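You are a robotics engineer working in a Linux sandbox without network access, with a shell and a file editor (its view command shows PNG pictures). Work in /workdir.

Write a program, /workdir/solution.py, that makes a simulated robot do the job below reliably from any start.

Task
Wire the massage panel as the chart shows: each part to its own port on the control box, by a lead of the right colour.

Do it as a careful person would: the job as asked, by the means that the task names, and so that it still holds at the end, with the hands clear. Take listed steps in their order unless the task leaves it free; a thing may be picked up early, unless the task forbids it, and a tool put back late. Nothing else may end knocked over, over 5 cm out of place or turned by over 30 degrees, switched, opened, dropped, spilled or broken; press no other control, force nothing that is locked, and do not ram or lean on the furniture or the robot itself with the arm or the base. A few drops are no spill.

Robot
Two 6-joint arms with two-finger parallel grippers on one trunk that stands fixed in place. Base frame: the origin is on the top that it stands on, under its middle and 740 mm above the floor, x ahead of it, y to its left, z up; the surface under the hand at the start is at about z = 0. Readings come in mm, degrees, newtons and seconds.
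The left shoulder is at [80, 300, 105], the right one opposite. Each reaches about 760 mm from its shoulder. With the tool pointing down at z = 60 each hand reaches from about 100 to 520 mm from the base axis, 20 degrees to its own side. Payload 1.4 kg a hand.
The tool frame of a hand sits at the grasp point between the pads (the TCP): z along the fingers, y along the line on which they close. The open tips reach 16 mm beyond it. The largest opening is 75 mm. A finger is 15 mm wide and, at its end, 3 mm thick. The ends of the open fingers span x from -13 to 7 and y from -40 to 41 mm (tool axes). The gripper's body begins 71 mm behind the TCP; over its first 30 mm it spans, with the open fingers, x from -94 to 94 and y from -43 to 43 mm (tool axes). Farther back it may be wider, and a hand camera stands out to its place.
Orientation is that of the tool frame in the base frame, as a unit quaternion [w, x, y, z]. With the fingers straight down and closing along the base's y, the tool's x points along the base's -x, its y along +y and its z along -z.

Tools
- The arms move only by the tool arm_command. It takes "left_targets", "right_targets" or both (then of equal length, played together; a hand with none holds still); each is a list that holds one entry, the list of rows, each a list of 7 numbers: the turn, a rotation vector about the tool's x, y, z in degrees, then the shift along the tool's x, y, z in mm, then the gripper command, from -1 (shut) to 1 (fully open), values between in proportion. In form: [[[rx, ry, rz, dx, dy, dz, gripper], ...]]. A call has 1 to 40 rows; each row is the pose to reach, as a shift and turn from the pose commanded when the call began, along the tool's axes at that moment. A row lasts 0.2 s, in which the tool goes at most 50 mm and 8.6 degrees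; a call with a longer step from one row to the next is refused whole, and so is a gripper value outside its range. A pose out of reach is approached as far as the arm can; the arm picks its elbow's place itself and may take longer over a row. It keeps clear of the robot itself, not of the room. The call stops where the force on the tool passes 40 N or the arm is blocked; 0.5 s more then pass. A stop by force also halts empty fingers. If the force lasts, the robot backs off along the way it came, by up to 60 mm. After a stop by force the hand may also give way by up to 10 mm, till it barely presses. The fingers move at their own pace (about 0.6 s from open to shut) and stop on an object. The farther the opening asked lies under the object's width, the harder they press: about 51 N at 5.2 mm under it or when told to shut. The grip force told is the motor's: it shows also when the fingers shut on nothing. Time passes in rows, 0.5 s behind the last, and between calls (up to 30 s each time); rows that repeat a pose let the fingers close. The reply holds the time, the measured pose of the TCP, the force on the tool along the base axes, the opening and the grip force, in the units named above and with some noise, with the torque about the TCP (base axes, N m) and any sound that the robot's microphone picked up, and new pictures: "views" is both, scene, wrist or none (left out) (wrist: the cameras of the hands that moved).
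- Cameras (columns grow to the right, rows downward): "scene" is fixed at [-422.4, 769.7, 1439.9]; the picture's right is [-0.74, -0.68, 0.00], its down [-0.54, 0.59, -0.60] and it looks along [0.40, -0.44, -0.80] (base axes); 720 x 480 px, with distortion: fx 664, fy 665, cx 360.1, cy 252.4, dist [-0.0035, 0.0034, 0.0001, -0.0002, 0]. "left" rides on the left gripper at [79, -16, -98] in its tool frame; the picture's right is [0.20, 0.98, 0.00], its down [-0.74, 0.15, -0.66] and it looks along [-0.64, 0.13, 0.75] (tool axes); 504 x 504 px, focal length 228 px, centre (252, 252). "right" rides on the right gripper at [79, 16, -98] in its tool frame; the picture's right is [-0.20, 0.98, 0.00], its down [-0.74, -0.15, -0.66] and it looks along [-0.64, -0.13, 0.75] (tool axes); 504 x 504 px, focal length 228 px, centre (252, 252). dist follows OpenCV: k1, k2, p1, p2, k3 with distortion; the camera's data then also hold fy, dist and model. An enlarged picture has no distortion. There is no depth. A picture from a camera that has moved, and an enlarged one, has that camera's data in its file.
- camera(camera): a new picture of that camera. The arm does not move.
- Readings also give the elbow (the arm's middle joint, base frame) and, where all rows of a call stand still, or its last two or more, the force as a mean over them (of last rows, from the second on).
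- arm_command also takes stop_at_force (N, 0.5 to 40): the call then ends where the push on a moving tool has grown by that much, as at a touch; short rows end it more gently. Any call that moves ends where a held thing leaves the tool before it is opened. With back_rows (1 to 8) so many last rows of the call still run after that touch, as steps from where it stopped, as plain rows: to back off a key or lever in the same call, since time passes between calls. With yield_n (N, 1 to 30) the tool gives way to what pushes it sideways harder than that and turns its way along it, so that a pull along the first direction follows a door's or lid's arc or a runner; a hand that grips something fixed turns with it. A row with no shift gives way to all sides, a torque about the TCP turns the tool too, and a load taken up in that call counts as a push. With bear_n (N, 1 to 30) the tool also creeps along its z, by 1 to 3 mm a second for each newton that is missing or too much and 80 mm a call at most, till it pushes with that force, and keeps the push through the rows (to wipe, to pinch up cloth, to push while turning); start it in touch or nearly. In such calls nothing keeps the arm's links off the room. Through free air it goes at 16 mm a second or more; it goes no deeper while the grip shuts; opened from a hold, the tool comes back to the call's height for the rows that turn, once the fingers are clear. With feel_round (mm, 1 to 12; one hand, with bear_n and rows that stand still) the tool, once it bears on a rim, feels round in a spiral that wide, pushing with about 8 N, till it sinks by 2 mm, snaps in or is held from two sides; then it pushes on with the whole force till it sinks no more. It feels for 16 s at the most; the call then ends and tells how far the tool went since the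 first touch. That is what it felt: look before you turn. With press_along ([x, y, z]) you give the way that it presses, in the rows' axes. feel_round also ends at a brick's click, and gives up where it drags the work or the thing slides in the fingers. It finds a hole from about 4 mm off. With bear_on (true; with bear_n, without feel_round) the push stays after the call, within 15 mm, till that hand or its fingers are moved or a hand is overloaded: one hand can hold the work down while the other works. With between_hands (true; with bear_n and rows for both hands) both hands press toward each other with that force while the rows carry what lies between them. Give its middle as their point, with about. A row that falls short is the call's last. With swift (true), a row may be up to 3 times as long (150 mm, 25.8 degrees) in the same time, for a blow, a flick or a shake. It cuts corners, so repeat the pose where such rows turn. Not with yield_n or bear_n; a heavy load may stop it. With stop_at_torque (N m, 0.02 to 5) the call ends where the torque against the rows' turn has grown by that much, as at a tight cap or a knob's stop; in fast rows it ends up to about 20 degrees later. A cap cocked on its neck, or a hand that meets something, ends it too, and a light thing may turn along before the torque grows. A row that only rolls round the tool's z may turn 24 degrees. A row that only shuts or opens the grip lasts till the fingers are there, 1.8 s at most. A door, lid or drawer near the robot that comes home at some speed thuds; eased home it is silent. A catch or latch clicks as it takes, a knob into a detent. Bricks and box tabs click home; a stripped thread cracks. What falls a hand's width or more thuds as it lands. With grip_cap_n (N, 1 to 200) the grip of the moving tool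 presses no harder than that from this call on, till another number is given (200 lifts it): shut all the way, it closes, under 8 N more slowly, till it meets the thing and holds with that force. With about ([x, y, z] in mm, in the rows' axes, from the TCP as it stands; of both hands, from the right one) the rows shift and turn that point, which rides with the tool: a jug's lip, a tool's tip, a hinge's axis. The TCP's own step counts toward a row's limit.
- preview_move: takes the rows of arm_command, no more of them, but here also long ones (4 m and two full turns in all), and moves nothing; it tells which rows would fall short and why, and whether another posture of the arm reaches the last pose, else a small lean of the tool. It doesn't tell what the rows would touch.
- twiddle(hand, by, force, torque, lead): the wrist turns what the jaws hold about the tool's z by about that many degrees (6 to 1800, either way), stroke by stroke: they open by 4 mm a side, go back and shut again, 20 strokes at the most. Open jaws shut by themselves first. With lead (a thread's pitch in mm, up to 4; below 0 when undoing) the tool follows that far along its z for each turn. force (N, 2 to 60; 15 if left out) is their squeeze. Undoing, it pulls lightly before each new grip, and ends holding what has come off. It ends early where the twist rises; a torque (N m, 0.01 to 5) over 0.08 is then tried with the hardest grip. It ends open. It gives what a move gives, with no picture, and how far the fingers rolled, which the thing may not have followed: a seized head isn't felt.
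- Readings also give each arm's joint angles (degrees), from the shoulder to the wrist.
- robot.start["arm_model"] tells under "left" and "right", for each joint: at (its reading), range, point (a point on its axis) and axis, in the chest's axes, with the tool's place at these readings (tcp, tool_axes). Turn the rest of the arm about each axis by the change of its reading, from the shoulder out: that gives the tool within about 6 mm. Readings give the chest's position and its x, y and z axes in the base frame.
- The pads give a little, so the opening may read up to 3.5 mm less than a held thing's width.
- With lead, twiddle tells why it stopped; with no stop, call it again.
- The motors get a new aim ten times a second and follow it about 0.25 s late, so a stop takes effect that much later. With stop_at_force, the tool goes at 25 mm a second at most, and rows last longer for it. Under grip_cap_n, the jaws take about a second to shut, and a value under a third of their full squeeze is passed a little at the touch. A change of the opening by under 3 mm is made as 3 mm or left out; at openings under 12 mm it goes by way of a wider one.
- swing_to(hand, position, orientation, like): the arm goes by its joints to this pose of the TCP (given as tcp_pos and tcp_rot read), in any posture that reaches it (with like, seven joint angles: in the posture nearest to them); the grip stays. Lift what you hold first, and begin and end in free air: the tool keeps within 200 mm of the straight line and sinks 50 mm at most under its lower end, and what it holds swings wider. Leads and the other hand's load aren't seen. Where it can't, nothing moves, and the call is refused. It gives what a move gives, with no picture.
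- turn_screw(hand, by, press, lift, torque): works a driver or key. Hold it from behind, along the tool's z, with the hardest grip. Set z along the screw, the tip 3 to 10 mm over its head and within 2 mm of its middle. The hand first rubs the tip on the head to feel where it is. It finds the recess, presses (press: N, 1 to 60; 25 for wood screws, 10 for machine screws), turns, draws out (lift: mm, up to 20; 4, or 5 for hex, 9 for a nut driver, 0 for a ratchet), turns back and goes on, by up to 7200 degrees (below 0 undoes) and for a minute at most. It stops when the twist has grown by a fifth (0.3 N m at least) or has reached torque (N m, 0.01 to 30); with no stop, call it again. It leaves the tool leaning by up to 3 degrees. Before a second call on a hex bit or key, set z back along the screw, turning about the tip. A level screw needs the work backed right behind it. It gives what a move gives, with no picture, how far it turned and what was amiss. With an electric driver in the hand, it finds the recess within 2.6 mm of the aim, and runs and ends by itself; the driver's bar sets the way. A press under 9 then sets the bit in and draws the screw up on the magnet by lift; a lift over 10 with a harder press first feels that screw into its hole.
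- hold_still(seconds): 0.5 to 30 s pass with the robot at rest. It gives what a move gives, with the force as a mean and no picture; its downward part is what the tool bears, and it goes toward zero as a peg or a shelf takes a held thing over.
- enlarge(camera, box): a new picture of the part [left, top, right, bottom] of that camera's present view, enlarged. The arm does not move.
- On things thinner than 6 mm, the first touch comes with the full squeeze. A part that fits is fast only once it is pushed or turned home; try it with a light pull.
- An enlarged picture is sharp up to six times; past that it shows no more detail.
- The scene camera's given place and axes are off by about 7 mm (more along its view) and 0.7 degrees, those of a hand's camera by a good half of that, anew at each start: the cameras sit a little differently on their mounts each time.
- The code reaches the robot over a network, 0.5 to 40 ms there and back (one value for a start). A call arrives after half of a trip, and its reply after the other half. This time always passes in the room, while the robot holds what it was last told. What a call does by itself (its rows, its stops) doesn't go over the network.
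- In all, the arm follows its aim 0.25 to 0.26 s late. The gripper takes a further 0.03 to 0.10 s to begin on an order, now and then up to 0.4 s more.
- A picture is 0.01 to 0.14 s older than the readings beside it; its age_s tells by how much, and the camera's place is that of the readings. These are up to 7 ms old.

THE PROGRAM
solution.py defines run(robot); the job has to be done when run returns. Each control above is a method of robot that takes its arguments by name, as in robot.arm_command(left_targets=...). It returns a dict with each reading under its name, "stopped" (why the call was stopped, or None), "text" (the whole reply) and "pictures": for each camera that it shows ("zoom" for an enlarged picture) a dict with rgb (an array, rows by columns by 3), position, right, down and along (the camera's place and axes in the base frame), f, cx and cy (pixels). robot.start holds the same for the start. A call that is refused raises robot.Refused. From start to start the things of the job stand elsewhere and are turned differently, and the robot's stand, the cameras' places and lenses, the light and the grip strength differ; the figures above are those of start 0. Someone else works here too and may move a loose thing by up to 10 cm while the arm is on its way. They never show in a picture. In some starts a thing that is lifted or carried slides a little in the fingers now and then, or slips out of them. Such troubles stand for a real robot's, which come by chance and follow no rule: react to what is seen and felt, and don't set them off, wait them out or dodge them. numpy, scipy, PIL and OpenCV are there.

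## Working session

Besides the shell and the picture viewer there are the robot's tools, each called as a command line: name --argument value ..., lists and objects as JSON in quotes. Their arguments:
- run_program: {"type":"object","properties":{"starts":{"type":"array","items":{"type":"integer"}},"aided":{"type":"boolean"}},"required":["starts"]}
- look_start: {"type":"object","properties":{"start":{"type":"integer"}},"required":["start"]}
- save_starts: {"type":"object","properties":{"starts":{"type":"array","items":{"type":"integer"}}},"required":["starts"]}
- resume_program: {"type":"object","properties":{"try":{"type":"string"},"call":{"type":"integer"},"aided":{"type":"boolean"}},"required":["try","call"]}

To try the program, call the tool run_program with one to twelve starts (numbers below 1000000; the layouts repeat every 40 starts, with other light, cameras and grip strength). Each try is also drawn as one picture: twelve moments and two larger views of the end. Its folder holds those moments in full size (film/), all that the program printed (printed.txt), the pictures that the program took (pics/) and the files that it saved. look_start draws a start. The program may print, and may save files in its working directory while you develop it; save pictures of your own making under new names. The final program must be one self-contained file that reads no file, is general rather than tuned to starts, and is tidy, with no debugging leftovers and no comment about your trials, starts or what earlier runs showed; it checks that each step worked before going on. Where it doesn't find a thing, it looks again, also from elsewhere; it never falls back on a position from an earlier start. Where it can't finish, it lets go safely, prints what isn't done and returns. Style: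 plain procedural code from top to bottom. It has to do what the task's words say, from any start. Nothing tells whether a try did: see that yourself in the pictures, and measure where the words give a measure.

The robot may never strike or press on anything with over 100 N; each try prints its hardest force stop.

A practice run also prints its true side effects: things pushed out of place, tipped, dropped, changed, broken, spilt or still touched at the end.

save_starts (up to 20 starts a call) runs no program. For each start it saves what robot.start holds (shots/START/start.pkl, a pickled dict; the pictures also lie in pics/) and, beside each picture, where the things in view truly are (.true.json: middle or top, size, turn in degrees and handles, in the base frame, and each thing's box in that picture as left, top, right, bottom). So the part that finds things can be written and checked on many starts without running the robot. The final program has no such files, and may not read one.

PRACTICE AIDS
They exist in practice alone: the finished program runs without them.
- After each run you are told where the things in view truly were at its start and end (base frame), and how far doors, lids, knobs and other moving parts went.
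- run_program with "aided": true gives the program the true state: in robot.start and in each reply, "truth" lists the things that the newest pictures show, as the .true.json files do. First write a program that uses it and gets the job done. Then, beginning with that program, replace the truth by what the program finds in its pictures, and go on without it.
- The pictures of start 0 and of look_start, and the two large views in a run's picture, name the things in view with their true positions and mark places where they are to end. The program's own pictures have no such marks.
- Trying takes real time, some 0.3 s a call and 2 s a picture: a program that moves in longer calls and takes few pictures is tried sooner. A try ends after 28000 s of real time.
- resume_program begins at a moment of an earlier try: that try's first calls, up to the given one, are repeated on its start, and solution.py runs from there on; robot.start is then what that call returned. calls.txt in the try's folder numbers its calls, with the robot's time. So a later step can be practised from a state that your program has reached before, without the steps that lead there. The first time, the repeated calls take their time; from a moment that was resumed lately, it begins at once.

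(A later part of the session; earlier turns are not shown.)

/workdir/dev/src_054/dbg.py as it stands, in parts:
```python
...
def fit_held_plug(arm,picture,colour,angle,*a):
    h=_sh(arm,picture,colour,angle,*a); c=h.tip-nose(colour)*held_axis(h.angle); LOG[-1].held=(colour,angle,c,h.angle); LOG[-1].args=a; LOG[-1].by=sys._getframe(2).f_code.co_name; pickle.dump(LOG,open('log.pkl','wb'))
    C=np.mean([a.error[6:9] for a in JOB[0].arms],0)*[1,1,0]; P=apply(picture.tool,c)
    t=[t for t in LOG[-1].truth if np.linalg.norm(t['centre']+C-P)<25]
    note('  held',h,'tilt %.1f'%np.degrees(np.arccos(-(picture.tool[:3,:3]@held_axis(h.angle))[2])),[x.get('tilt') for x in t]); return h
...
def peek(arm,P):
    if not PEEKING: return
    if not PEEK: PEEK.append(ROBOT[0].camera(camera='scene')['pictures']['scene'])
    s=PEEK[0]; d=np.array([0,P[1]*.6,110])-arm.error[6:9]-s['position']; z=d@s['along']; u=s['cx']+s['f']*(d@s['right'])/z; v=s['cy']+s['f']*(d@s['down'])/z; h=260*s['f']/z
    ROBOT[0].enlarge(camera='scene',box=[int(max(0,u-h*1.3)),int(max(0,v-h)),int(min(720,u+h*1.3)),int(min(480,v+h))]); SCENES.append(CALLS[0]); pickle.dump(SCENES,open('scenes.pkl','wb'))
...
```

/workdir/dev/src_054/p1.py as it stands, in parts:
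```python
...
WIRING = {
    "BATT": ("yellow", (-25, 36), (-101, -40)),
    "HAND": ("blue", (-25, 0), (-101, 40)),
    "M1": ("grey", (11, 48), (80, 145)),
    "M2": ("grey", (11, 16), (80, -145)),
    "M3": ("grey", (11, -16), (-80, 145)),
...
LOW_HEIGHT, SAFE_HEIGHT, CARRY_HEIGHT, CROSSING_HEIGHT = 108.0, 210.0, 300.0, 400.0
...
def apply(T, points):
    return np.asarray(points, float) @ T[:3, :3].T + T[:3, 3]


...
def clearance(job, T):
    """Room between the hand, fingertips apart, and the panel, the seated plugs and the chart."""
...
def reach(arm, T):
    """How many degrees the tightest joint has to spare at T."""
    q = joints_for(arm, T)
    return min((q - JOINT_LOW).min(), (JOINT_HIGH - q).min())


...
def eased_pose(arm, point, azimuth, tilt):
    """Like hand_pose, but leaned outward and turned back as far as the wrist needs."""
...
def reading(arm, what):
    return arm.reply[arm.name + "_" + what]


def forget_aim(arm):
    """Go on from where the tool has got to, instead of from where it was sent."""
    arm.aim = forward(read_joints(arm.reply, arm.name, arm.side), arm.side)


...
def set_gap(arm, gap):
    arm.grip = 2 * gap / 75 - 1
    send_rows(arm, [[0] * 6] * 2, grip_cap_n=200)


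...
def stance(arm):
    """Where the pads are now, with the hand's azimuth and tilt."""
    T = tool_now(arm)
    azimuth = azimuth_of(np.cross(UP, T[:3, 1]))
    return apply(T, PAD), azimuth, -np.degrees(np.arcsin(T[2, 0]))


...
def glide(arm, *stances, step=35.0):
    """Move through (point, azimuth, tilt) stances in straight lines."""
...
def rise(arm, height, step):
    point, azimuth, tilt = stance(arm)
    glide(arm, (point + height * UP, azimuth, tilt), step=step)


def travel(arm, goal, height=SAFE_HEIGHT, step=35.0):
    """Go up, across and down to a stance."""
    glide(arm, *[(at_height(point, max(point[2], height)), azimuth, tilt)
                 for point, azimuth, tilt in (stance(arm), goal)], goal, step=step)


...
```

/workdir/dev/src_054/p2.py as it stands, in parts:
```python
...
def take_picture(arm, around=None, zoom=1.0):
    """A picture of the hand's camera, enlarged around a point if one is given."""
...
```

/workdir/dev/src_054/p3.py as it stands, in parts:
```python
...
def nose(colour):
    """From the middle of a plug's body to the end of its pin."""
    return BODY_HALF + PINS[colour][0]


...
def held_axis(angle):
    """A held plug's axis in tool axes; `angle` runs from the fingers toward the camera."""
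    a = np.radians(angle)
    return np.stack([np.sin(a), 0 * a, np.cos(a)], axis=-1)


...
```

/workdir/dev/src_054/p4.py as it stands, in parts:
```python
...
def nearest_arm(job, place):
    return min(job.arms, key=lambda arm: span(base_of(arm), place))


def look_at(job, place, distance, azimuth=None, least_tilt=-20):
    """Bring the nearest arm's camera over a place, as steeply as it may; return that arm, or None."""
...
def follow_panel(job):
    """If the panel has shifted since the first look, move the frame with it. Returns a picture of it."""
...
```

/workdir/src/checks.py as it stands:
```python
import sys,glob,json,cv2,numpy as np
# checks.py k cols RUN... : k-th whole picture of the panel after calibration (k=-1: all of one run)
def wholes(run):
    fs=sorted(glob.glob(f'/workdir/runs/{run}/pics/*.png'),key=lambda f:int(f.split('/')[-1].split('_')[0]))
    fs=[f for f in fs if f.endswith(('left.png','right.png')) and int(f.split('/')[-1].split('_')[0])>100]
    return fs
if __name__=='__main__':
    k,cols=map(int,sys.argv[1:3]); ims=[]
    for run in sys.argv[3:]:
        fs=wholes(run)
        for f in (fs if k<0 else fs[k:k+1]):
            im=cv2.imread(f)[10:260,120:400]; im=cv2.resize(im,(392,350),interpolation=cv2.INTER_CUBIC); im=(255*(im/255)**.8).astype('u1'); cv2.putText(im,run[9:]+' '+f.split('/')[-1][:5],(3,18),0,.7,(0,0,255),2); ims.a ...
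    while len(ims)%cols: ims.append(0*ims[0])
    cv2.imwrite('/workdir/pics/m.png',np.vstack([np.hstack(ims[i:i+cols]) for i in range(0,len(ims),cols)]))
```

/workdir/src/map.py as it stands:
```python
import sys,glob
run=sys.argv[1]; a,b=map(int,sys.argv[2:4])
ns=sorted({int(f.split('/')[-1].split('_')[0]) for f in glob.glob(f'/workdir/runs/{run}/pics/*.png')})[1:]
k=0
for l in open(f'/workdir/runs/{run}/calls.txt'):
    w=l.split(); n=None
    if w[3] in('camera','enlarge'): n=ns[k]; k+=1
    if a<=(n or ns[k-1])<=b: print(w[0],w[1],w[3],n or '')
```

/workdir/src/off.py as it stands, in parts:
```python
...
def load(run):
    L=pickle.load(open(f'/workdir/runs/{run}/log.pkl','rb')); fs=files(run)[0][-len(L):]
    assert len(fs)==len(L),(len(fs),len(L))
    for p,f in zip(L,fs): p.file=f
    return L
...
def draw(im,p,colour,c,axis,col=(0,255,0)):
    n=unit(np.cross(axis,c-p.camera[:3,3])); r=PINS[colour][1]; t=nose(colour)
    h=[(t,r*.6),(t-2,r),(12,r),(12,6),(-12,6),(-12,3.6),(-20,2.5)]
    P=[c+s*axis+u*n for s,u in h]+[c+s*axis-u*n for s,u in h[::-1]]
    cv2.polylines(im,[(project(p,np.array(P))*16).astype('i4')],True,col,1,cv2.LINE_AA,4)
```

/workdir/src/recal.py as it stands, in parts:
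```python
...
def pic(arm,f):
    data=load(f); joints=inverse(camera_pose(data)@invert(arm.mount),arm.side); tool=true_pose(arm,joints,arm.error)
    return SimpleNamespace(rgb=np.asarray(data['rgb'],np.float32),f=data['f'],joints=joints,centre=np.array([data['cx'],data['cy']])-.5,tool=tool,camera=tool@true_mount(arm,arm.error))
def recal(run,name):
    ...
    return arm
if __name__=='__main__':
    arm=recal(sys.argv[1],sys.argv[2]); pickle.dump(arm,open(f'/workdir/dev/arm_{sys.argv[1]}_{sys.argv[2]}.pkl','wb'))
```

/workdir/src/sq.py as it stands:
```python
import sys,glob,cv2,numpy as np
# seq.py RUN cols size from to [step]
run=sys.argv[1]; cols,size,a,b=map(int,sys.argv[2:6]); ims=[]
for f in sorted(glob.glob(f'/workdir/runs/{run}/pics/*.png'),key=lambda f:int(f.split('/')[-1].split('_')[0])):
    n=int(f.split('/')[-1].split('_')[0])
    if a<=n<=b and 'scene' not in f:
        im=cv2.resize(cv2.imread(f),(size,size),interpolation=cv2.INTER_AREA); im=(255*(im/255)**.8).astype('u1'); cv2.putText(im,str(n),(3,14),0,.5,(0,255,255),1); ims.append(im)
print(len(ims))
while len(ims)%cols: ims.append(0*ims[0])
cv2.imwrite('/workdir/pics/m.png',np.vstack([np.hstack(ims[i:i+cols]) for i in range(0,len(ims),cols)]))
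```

View /workdir/pics/m1.png

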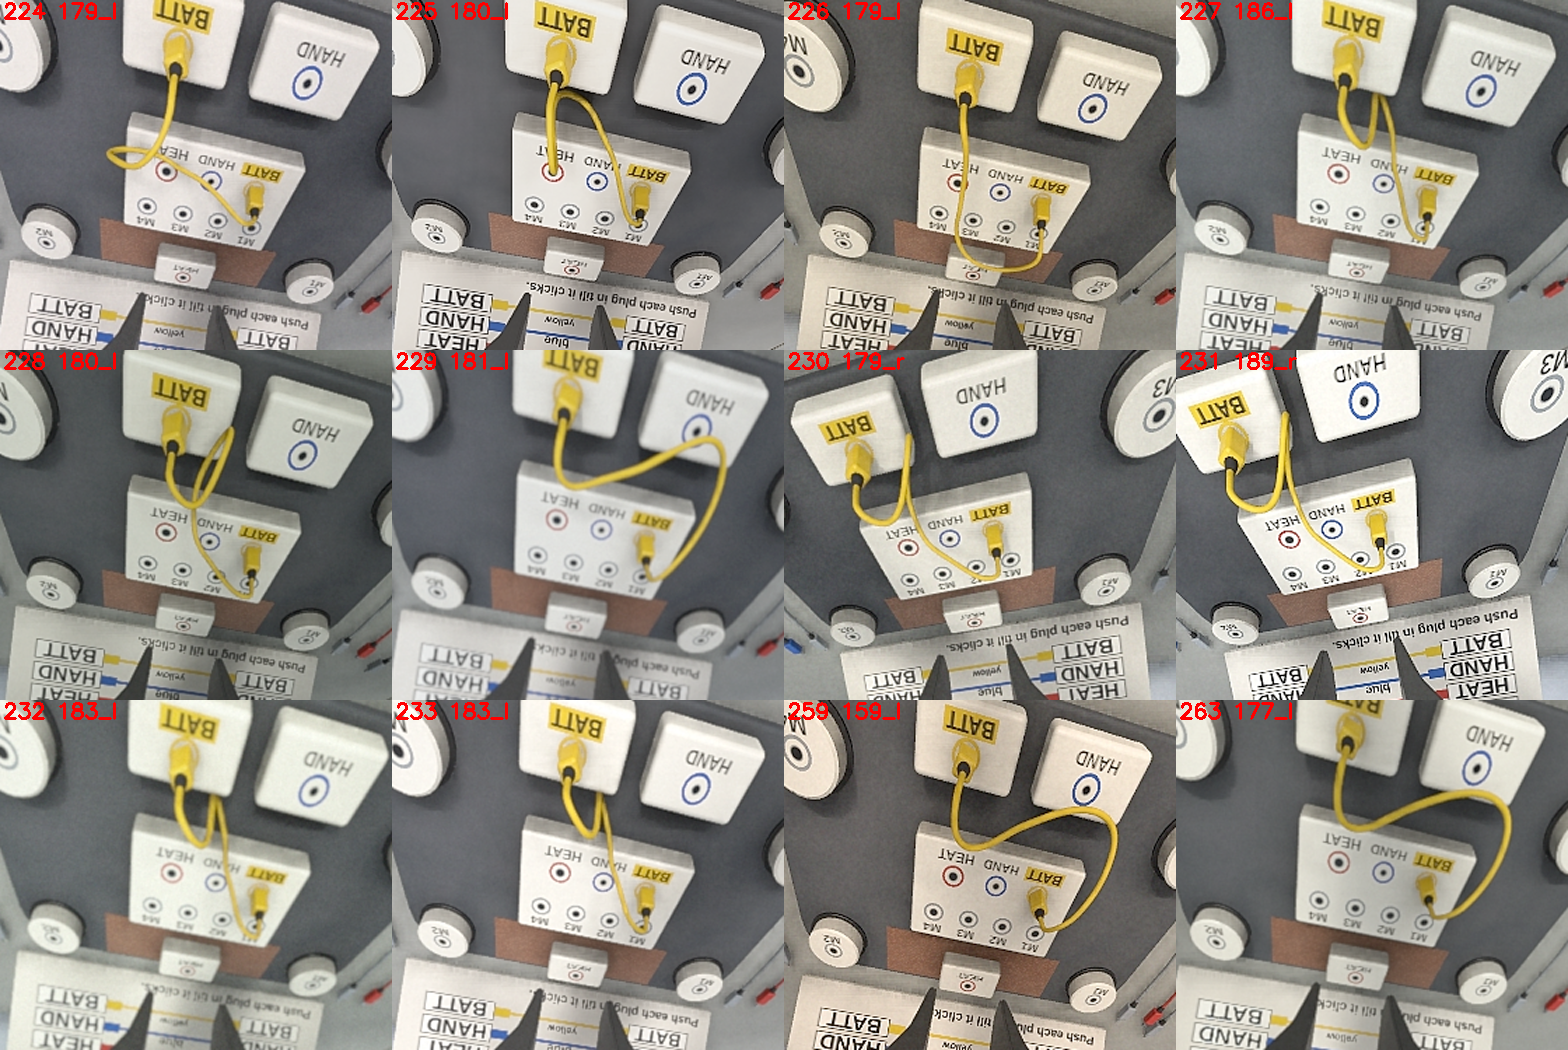

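View /workdir/pics/m.png

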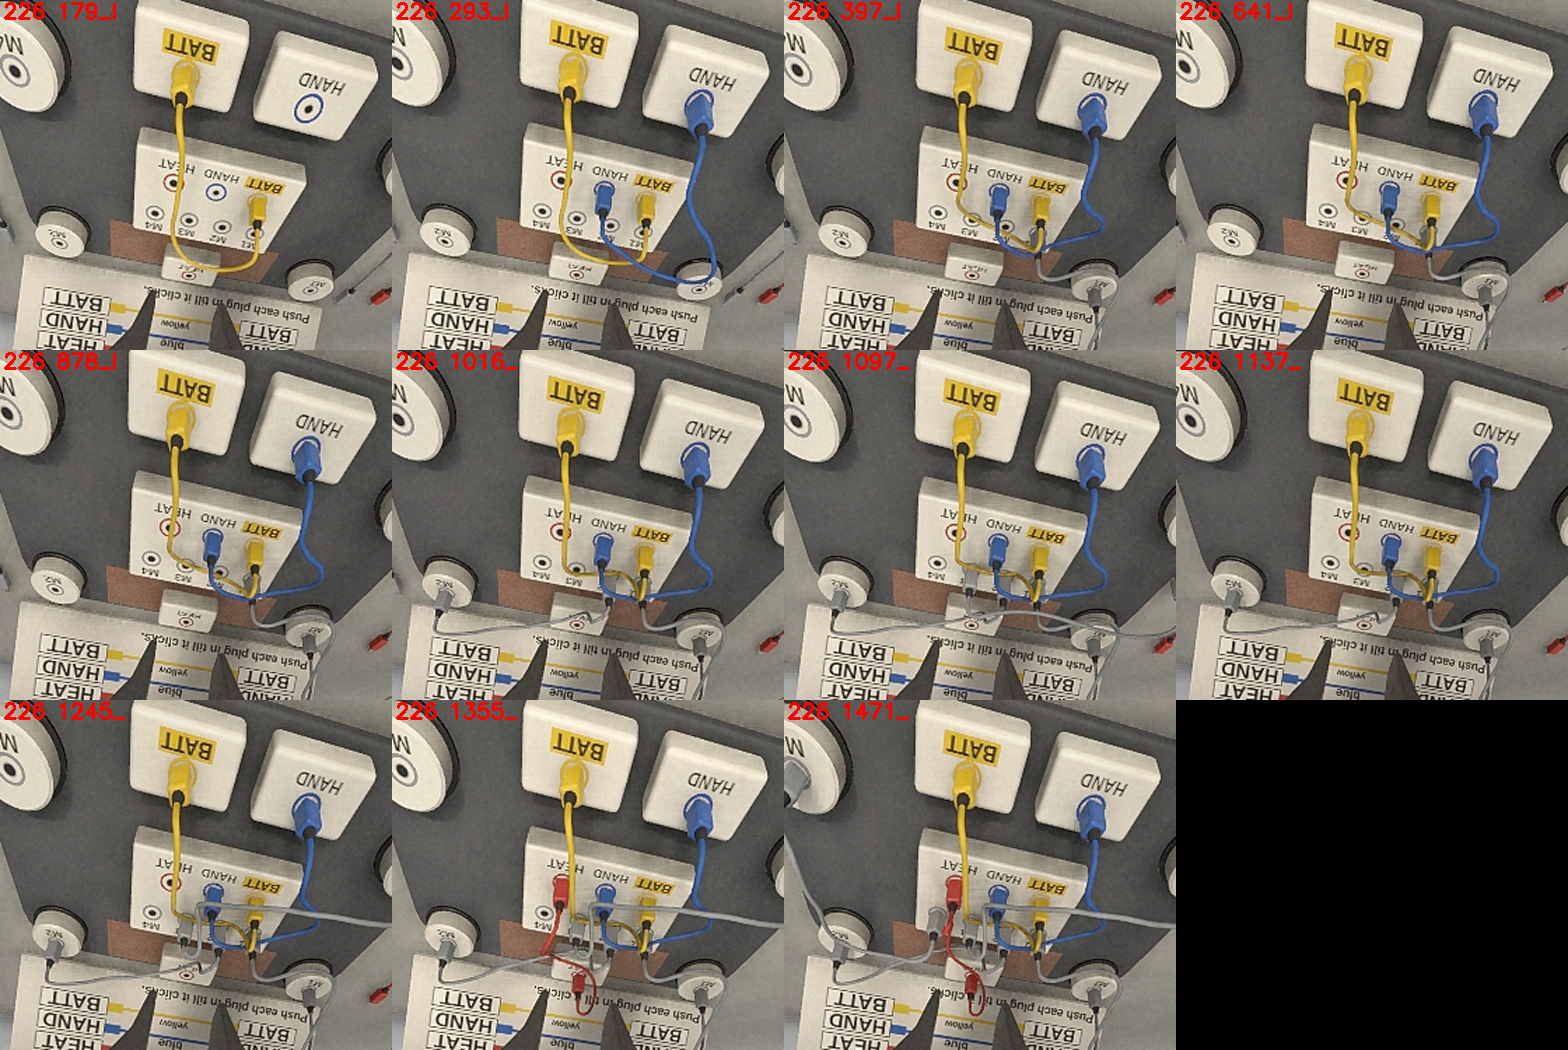

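```bash
cd /workdir/src; cat > seat.py <<'EOF'
import sys,glob,json,cv2,numpy as np
# seat.py x y n RUN... : the n sharpest low views of a socket (panel frame) in the second half of each run
CS={224:(416,68),225:(416,68),233:(416,68),230:(416,-3),231:(416,-3),259:(381,386),263:(381,386)}
sx,sy,n=map(int,sys.argv[1:4]); ims=[]
for run in sys.argv[4:]:
    run,_,c=run.partition(':'); C=tuple(map(int,c.split(','))) if c else CS.get(int(run.split('start')[1]),(381,33)); P=np.array([C[0]+sx,C[1]+sy,42.])
    fs=sorted((f for f in glob.glob(f'/workdir/runs/{run}/pics/*.png') if 'scene' not in f),key=lambda f:int(f.split('/')[-1].split('_')[0])); opts=[]
    for f in fs[int(len(fs)*.42):]:
        j=json.load(open(f[:-3]+'json')); d=P-j['position']; z=d@j['along']
        if z<20: continue
        a,b=(d@j['right'])/z,(d@j['down'])/z; u,v=j['cx']+j['f']*a,j['cy']+j['f']*b; h=int(30*j['f']/z)
        if h/2<u<504-h/2 and h/2<v<504-h/2 and b<-.12: opts.append((j['f']/z*np.hypot(*d[:2])/np.linalg.norm(d),f,u,v,h))
    for _,f,u,v,h in sorted(opts)[::-1][:n]:
        im=cv2.resize(cv2.getRectSubPix(cv2.imread(f),(2*h,2*h),(u,v)),(250,250),interpolation=cv2.INTER_CUBIC); cv2.putText(im,run[9:]+' '+f.split('/')[-1][:4],(3,14),0,.5,(0,0,255),2); ims.append(im)
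while len(ims)%6: ims.append(0*ims[0])
cv2.imwrite('/workdir/pics/m.png',np.vstack([np.hstack(ims[i:i+6]) for i in range(0,len(ims),6)]))
EOF
python3 seat.py -101 40 6 054_start229 054_start259 054_start263
```

```text
(no output)
```

View /workdir/pics/m.png

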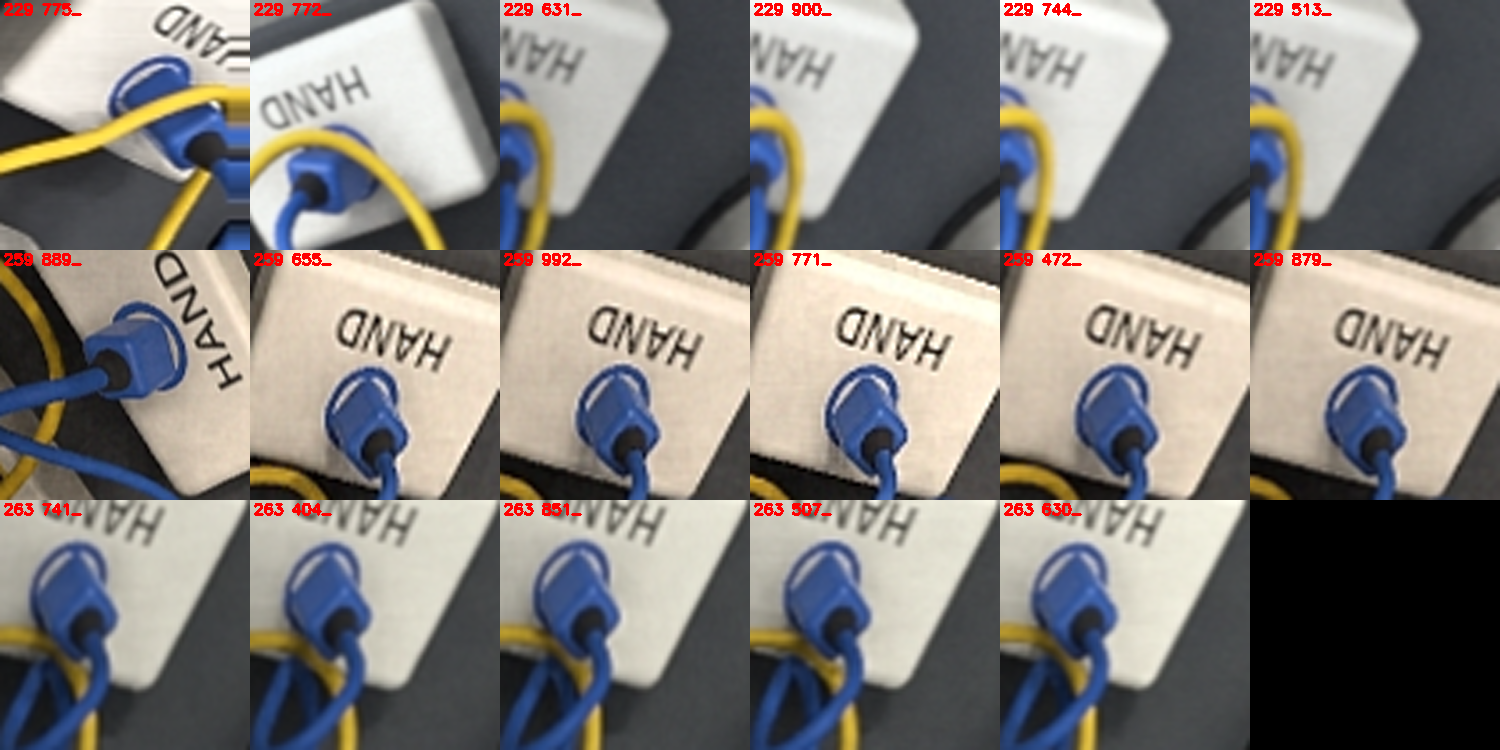

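```bash
cd /workdir/src; python3 - <<'EOF'
from checks import wholes
for r in ('054_start225','054_start227','054_start224','054_start233','054_start259'): print(r,[f.split('/')[-1].split('_')[0] for f in wholes(r)])
EOF
python3 checks.py -1 5 054_start225 054_start227; python3 -c "
import cv2; im=cv2.imread('/workdir/pics/m.png'); cv2.imwrite('/workdir/pics/m.png',cv2.resize(im,None,fx=.8,fy=.8,interpolation=cv2.INTER_AREA))"
```

```text
054_start225 ['180', '301', '374', '432', '556', '670', '776', '833', '893', '1014']
054_start227 ['186', '188', '304', '412', '523', '632', '741', '930', '977', '1136', '1138', '1197']
054_start224 ['179', '291', '400', '514', '591', '647', '760', '873']
054_start233 ['183', '295', '403', '509', '589', '642', '747', '853']
054_start259 ['159', '275', '345', '357', '368', '405', '472', '532', '655', '771', '879', '992']
```

View /workdir/pics/m.png

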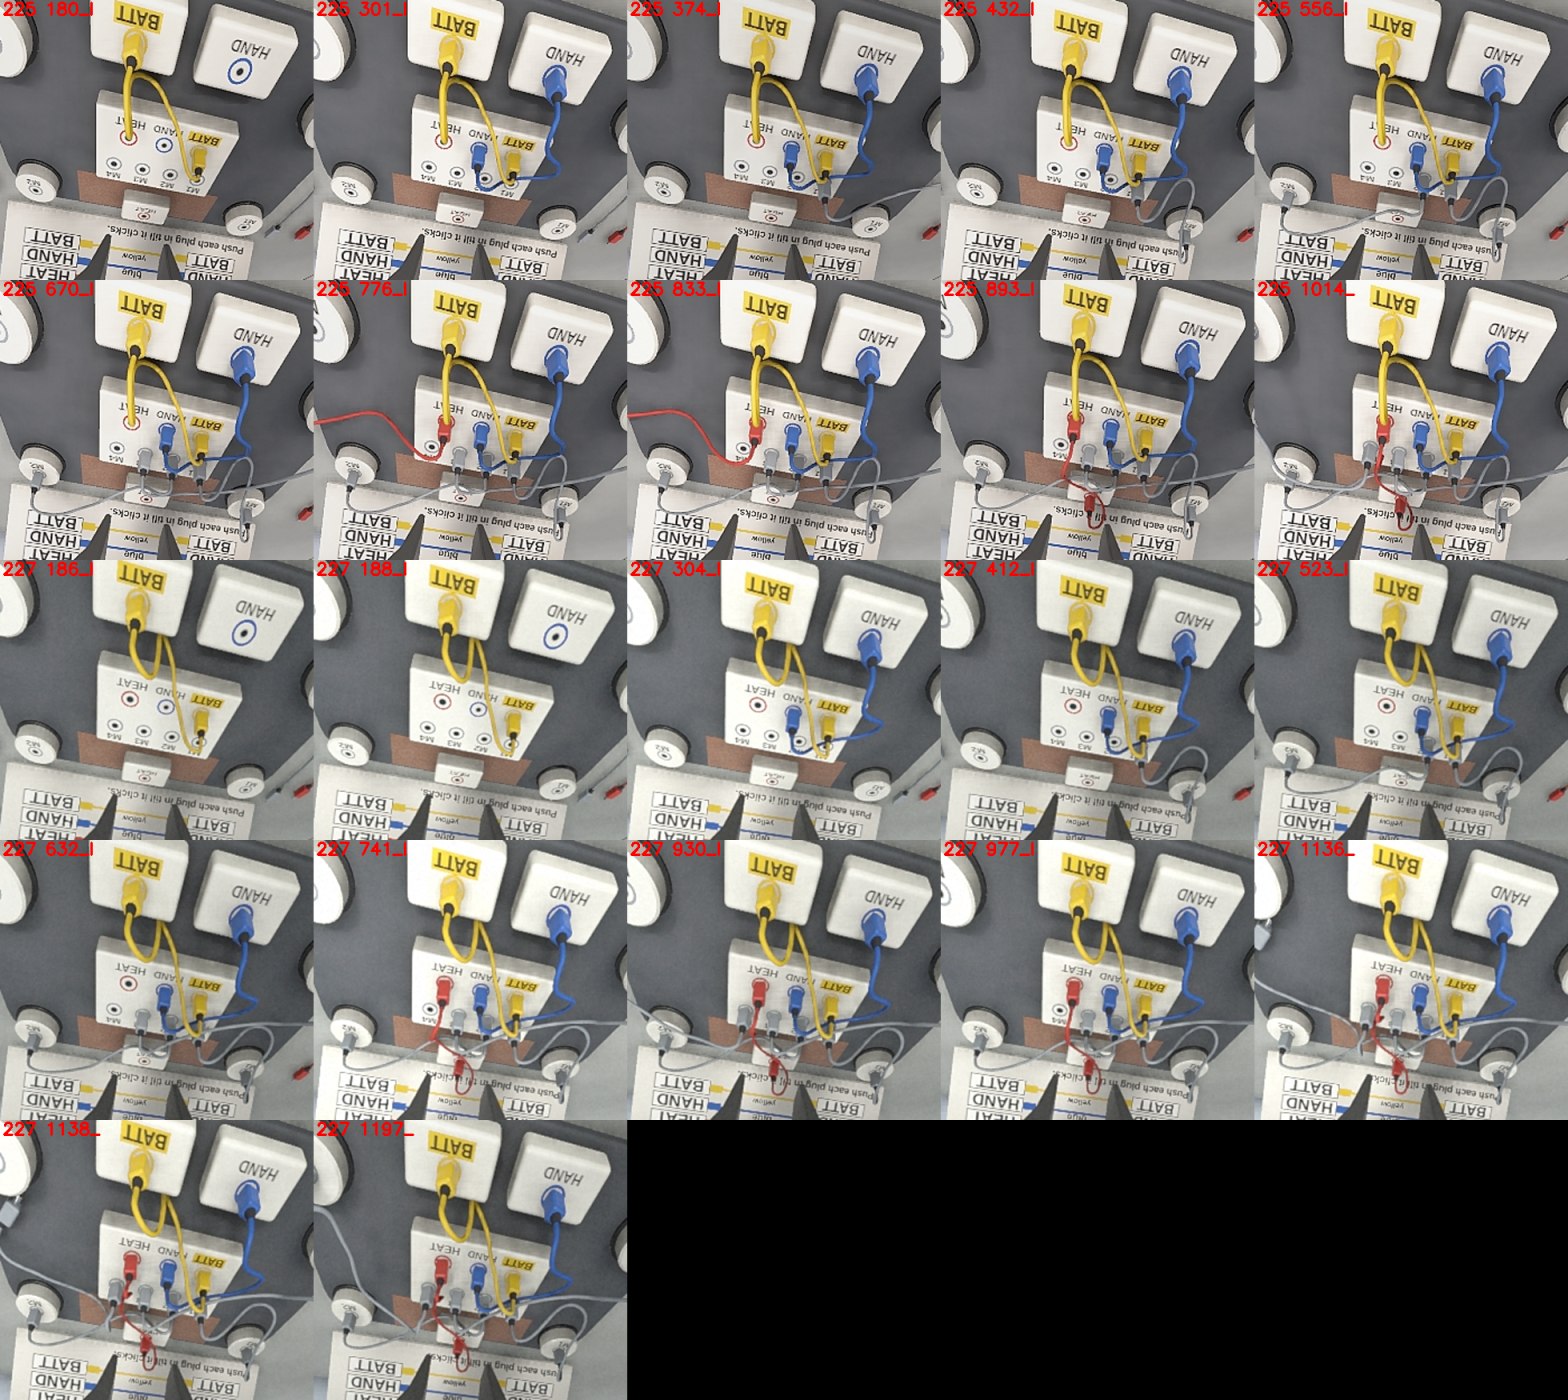

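```bash
cd /workdir/src; python3 sq.py 054_start227 9 210 795 930
```

```text
44
```

View /workdir/pics/m.png

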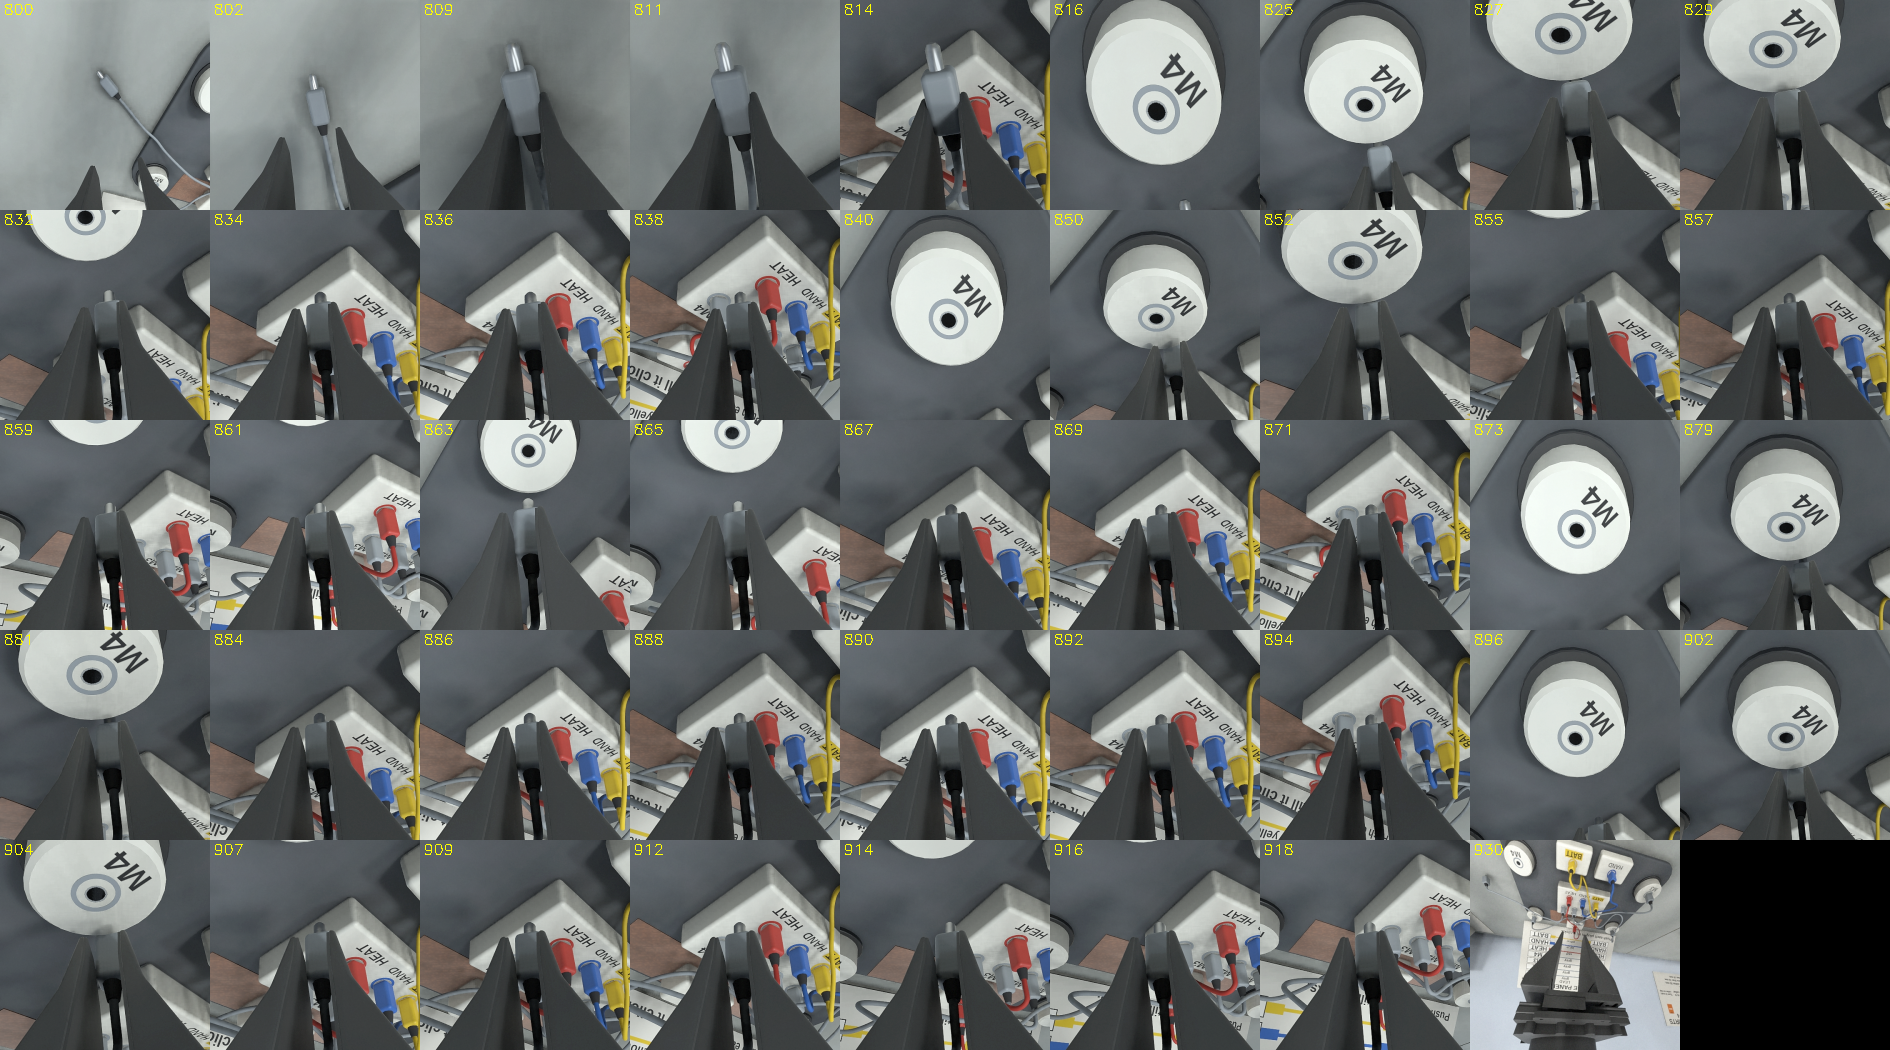

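```bash
cd /workdir/src; python3 recal.py 054_start227 right; cat > hf3.py <<'EOF'
exec(open('/workdir/src/recal.py').read().split("if __name__")[0])
run,name,colour,angle=sys.argv[1:5]; arm=pickle.load(open(f'/workdir/dev/arm_{run}_{name}.pkl','rb')); ims=[]
for n in sys.argv[5:]:
    f=glob.glob(f'/workdir/runs/{run}/pics/{int(n):03d}_zoom.png')[0]; p=pic(arm,f); h=fit_held_plug(arm,p,colour,float(angle),False); g=fit_held_plug(arm,p,colour,35.,False)
    print(n,h.angle,round(h.ahead,1),round(h.fit,2),'|',g.angle,round(g.ahead,1),round(g.fit,2))
    im=np.ascontiguousarray((255*(p.rgb[...,::-1]/255)**.6).astype('u1')); c=apply(p.tool,h.tip-nose(colour)*held_axis(h.angle)); draw(im,p,colour,c,p.tool[:3,:3]@held_axis(h.angle))
    im=cv2.resize(im[160:420,190:330],None,fx=1.6,fy=1.6); cv2.putText(im,n,(3,14),0,.5,(0,255,255),1); ims.append(im)
while len(ims)%8: ims.append(0*ims[0])
cv2.imwrite('/workdir/pics/m.png',np.vstack([np.hstack(ims[i:i+8]) for i in range(0,len(ims),8)]))
EOF
python3 hf3.py 054_start227 right grey 19 832 834 836 838 855 857 859 861 863 865 867 869 871 884 886 888
```

```text
7 ['/workdir/runs/054_start227/pics/051_zoom.png', '/workdir/runs/054_start227/pics/053_zoom.png'] True [  -0.3    0.     0.1    3.4   -0.1   -1.3 -370.4  -29.8   -6.7   -0.    -0.1    0.    -6.     2.3    2.6]
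832 50.0 3.6 1.87 | 50.0 3.6 1.87
834 10.0 -2.4 1.83 | 10.0 -2.4 1.83
836 25.0 1.2 1.81 | 10.0 -2.4 1.86
838 24.0 1.0 1.72 | 25.0 1.0 1.7
855 -6.0 -2.8 1.85 | -6.0 -2.8 1.85
857 20.0 0.4 1.88 | 20.0 0.4 1.88
859 19.0 0.4 1.72 | -6.0 -3.0 1.74
861 -6.0 -2.8 1.93 | -6.0 -2.8 1.93
863 8.0 -3.0 1.99 | 7.0 -3.2 2.0
865 41.0 3.2 1.88 | 41.0 3.2 1.88
867 4.0 -2.2 1.79 | 4.0 -2.2 1.79
869 1.0 -2.6 1.88 | 43.0 3.4 1.84
871 -2.0 -2.4 1.78 | -2.0 -2.4 1.78
884 -6.0 -2.8 1.98 | -6.0 -2.8 1.98
886 19.0 0.4 1.82 | -6.0 -2.8 1.91
888 49.0 3.8 1.93 | 49.0 3.8 1.93
```

View /workdir/pics/m.png

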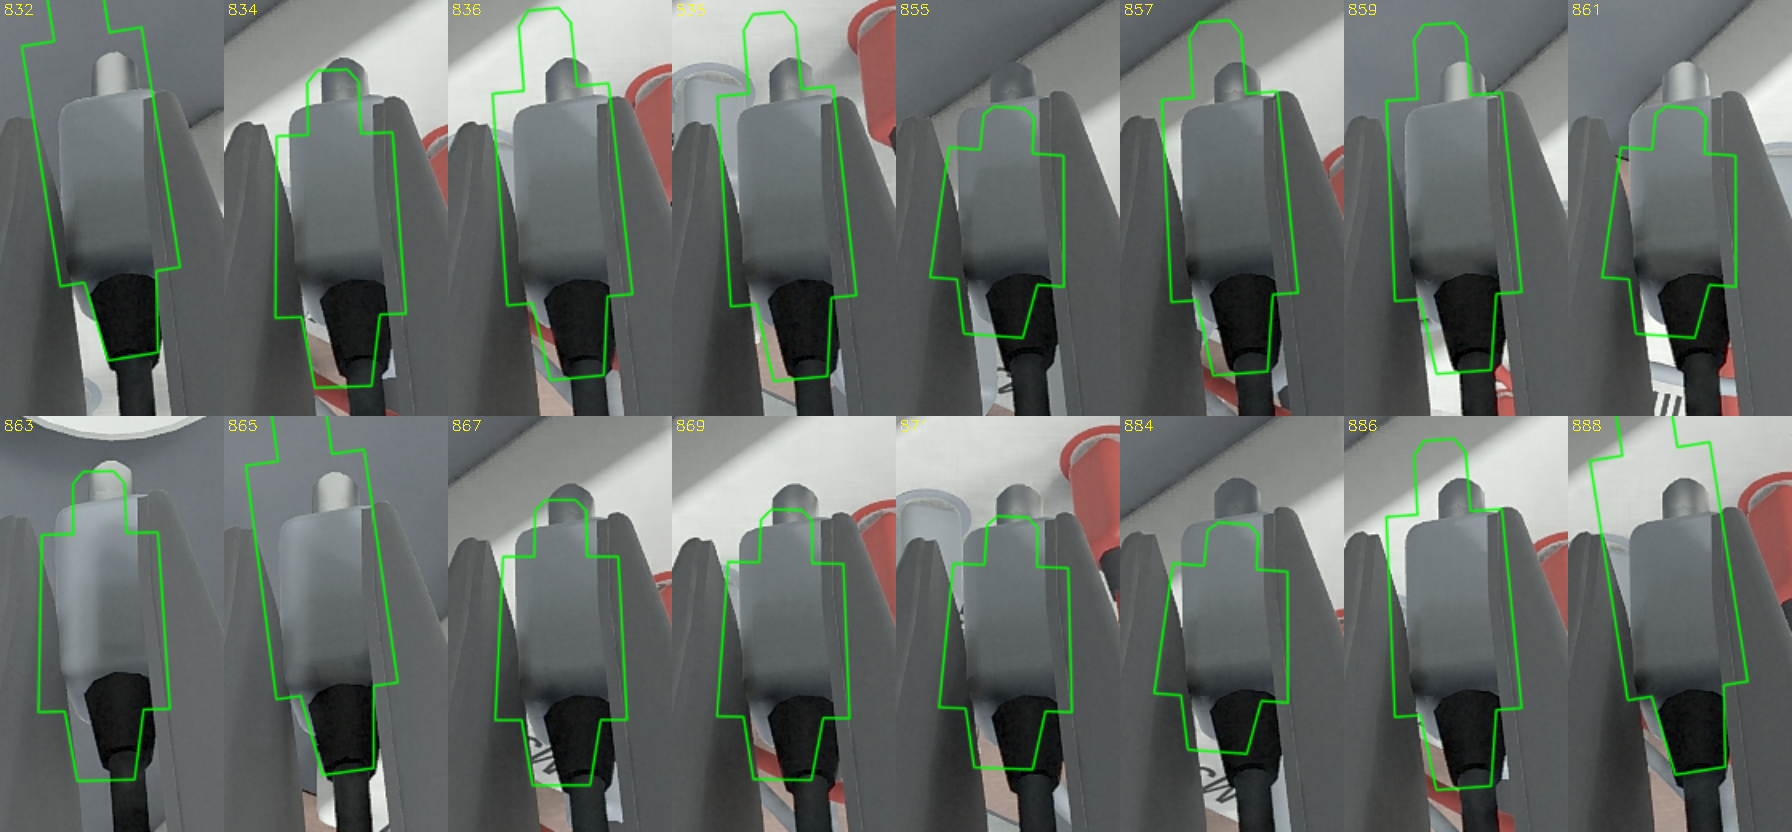

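```bash
cd /workdir/src; cat arc_test.py; cat ../runs/048_start200/printed.txt | cut -c1-200; python3 map.py 054_start226 165 182; python3 recal.py 054_start226 right;  python3 recal.py 054_start226 left
```

```text
def note(*a): pass
def peek(*a): pass
def run(robot):
    import json
    arm = new_arm(robot, "right") if False else None
    s0 = json.load(open('/workdir/runs/049_start216/pics/000_right.json'))
    j = json.load(open('/workdir/runs/049_start216/pics/552_zoom.json'))
    tool = forward(read_joints(robot.start, "right", -1), -1)
    lens = robot.camera(camera="right")["pictures"]["right"]
    arm = SimpleNamespace(robot=robot, name="right", side=-1, reply=robot.start, aim=tool, grip=-1.0, lens=lens,
                          mount=invert(tool) @ camera_pose(lens), error=np.zeros(15), clicked=False)
    arm.error[6:8] = -381, -33
    T = camera_pose(j) @ invert(arm.mount); T[:3, 3] += arm.error[6:9]
    goal = (apply(T, PAD), azimuth_of(np.cross(UP, T[:3, 1])), -np.degrees(np.arcsin(T[2, 0])))
    here = stance(arm)
    print(here, goal)
    above = np.array([-13., 166, 0]) + (goal[0] - [11, -23, 0]) * [1, 1, 0]
    print(above)
    arc = [(at_height(goal[0] + share * (above - goal[0]), height), *goal[1:])
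           for share, height in ((.95, 215), (.55, 200), (.25, 160), (.03, 112))]
    old = move
    def show():
        r = robot.enlarge(camera="scene", box=[260, 60, 560, 360])
        print([(t['name'], t['centre']) for t in r.get('truth', []) if 'grey' in t['name'] and t['centre'][1] > 0 and t['centre'][2] > 4], stance(arm))
    if STEPS:
        def piecewise(arm, *poses, **k):
            for i in range(0, len(poses), STEPS):
                old(arm, *poses[i:i + STEPS], **k); show()
        globals()['move'] = piecewise
    glide(arm, *arc, goal, step=16)
    show()
    robot.camera(camera="right")
enough
139 201.8 enlarge 166
140 203.0 arm_command 
141 205.3 arm_command 
142 205.4 enlarge 169
143 207.6 arm_command 
144 208.7 arm_command 
145 210.2 arm_command 
146 211.6 arm_command 
147 213.7 arm_command 
148 217.5 arm_command 
149 221.2 arm_command 
150 221.2 camera 179
151 226.6 arm_command 
152 227.7 arm_command 
153 231.1 arm_command 
7 ['/workdir/runs/054_start226/pics/051_zoom.png', '/workdir/runs/054_start226/pics/053_zoom.png'] True [   0.1   -0.4    0.1   -1.9   -1.6    1.3 -391.1  -29.3   -2.7    0.1    0.2    0.     2.     0.5   -5.2]
8 ['/workdir/runs/054_start226/pics/025_zoom.png', '/workdir/runs/054_start226/pics/027_zoom.png'] True [  -0.4    0.1    0.3    2.3    1.9    0.5 -374.   -34.3   -4.6    0.4    0.1   -0.8    3.6   -1.9   -8.4]
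```

View /workdir/runs/054_start226/film.png

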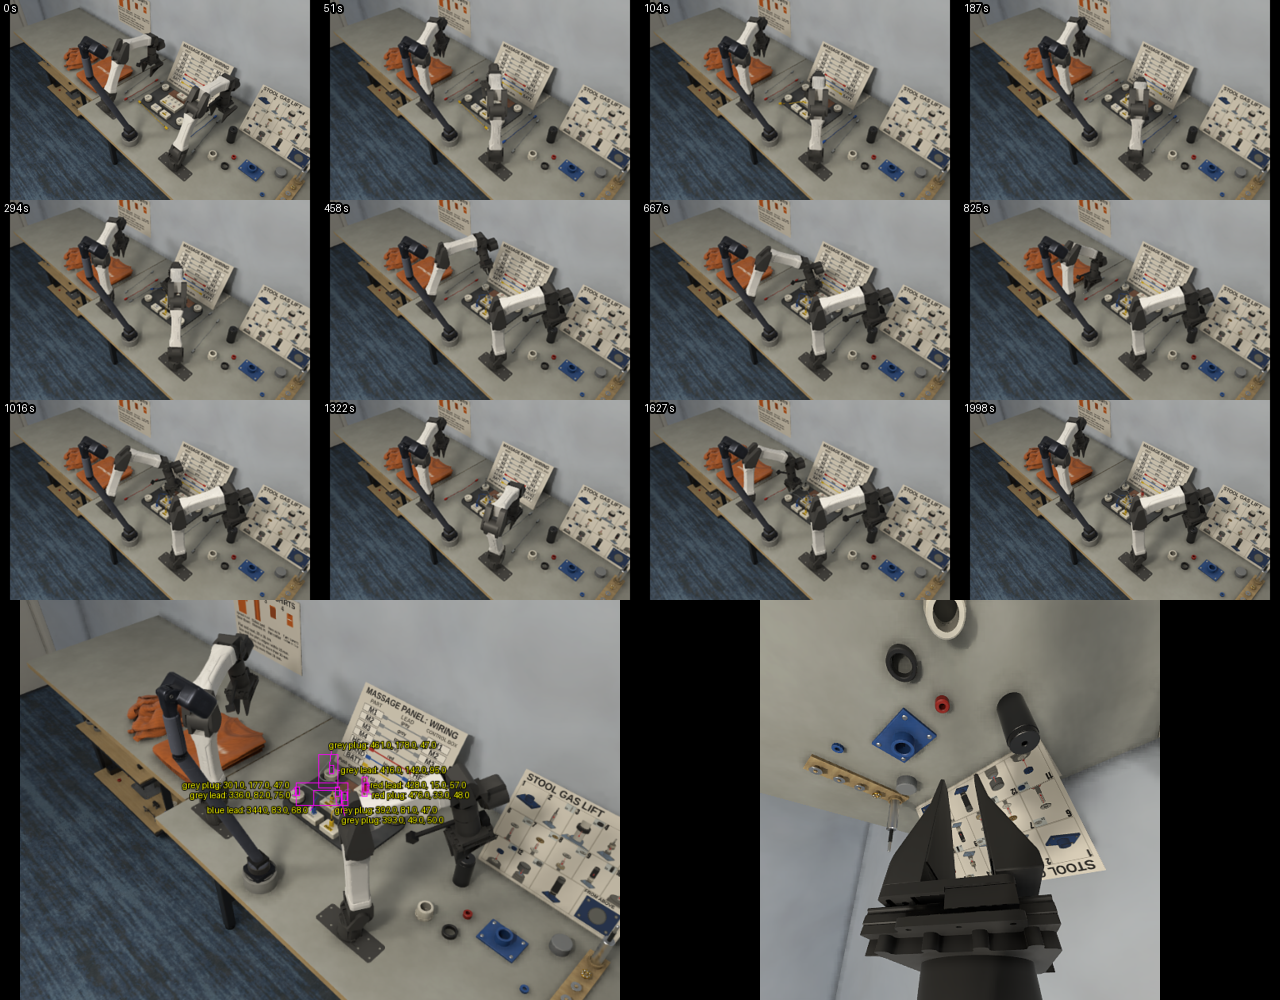

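```bash
cd /workdir/src; cat > comb_test.py <<'EOF'


import pickle
np.set_printoptions(precision=1, suppress=True, linewidth=170, legacy='1.25')
def note(*a): pass
def peek(*a): pass
def checkpoint(*a): pass
def FORCE(lead): return False
def make_job(robot):
    arms = []
    for name in NAMES:
        arm = pickle.load(open(f'/workdir/dev/arm_{RUN}_{name}.pkl', 'rb')); arm.robot, arm.reply = robot, robot.start
        arm.grip = 2 * reading(arm, 'finger_gap') / 75 - 1; forget_aim(arm); arms.append(arm)
    leads = [SimpleNamespace(name=name, colour=colour, port=port, socket=socket, spot=None, home={}, lost_at=[], tries=0, searches=0)
             for name, (colour, port, socket) in WIRING.items()]
    job = SimpleNamespace(arms=arms, busy=None, leads=leads, seated={k: None for k in WIRING['BATT'][1:]}, missed=[], abandoned=[], room=np.eye(4), first_seen=None)
    job.busy = nearest_arm(job, (0, 0))
    return job
def side_look(job):
    arm = look_at(job, np.array([-63, 0, 60.]), 260, 100, 25)
    if arm: take_picture(arm, np.array([-63, 0, 60.]), 1.8)
def run(robot):
    job = make_job(robot); arm = job.busy
    for path, azimuth, tilt in WAYS:
        if path:
            print([(round(reach(arm, T)), round(clearance(job, T))) for T in [eased_pose(arm, np.array(p, float), azimuth, tilt) for p in path]])
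            set_gap(arm, 3)
            travel(arm, (np.array(path[0], float), azimuth, tilt), step=22)
            glide(arm, *((np.array(p, float), azimuth, tilt) for p in path[1:]), step=10)
            print(stance(arm), reading(arm, 'wrist_force'))
            take_picture(arm, stance(arm)[0], 1.5)
            rise(arm, SAFE_HEIGHT - stance(arm)[0][2], 15)
        follow_panel(job)
        side_look(job)
EOF
cat > ct <<'EOF'
#!/bin/bash
cd /workdir/src; cat p1.py p2.py p3.py p4.py comb_test.py > ../solution.py; echo "RUN='$1'; NAMES='${NAMES:-left right}'.split(); WAYS=$2" >> ../solution.py; python3 -m py_compile ../solution.py
EOF
chmod +x ct; ./ct 054_start226 "[(None,0,0),([(30,0,62),(-140,0,62)],180,0)]"
```

```text
(no output)
```

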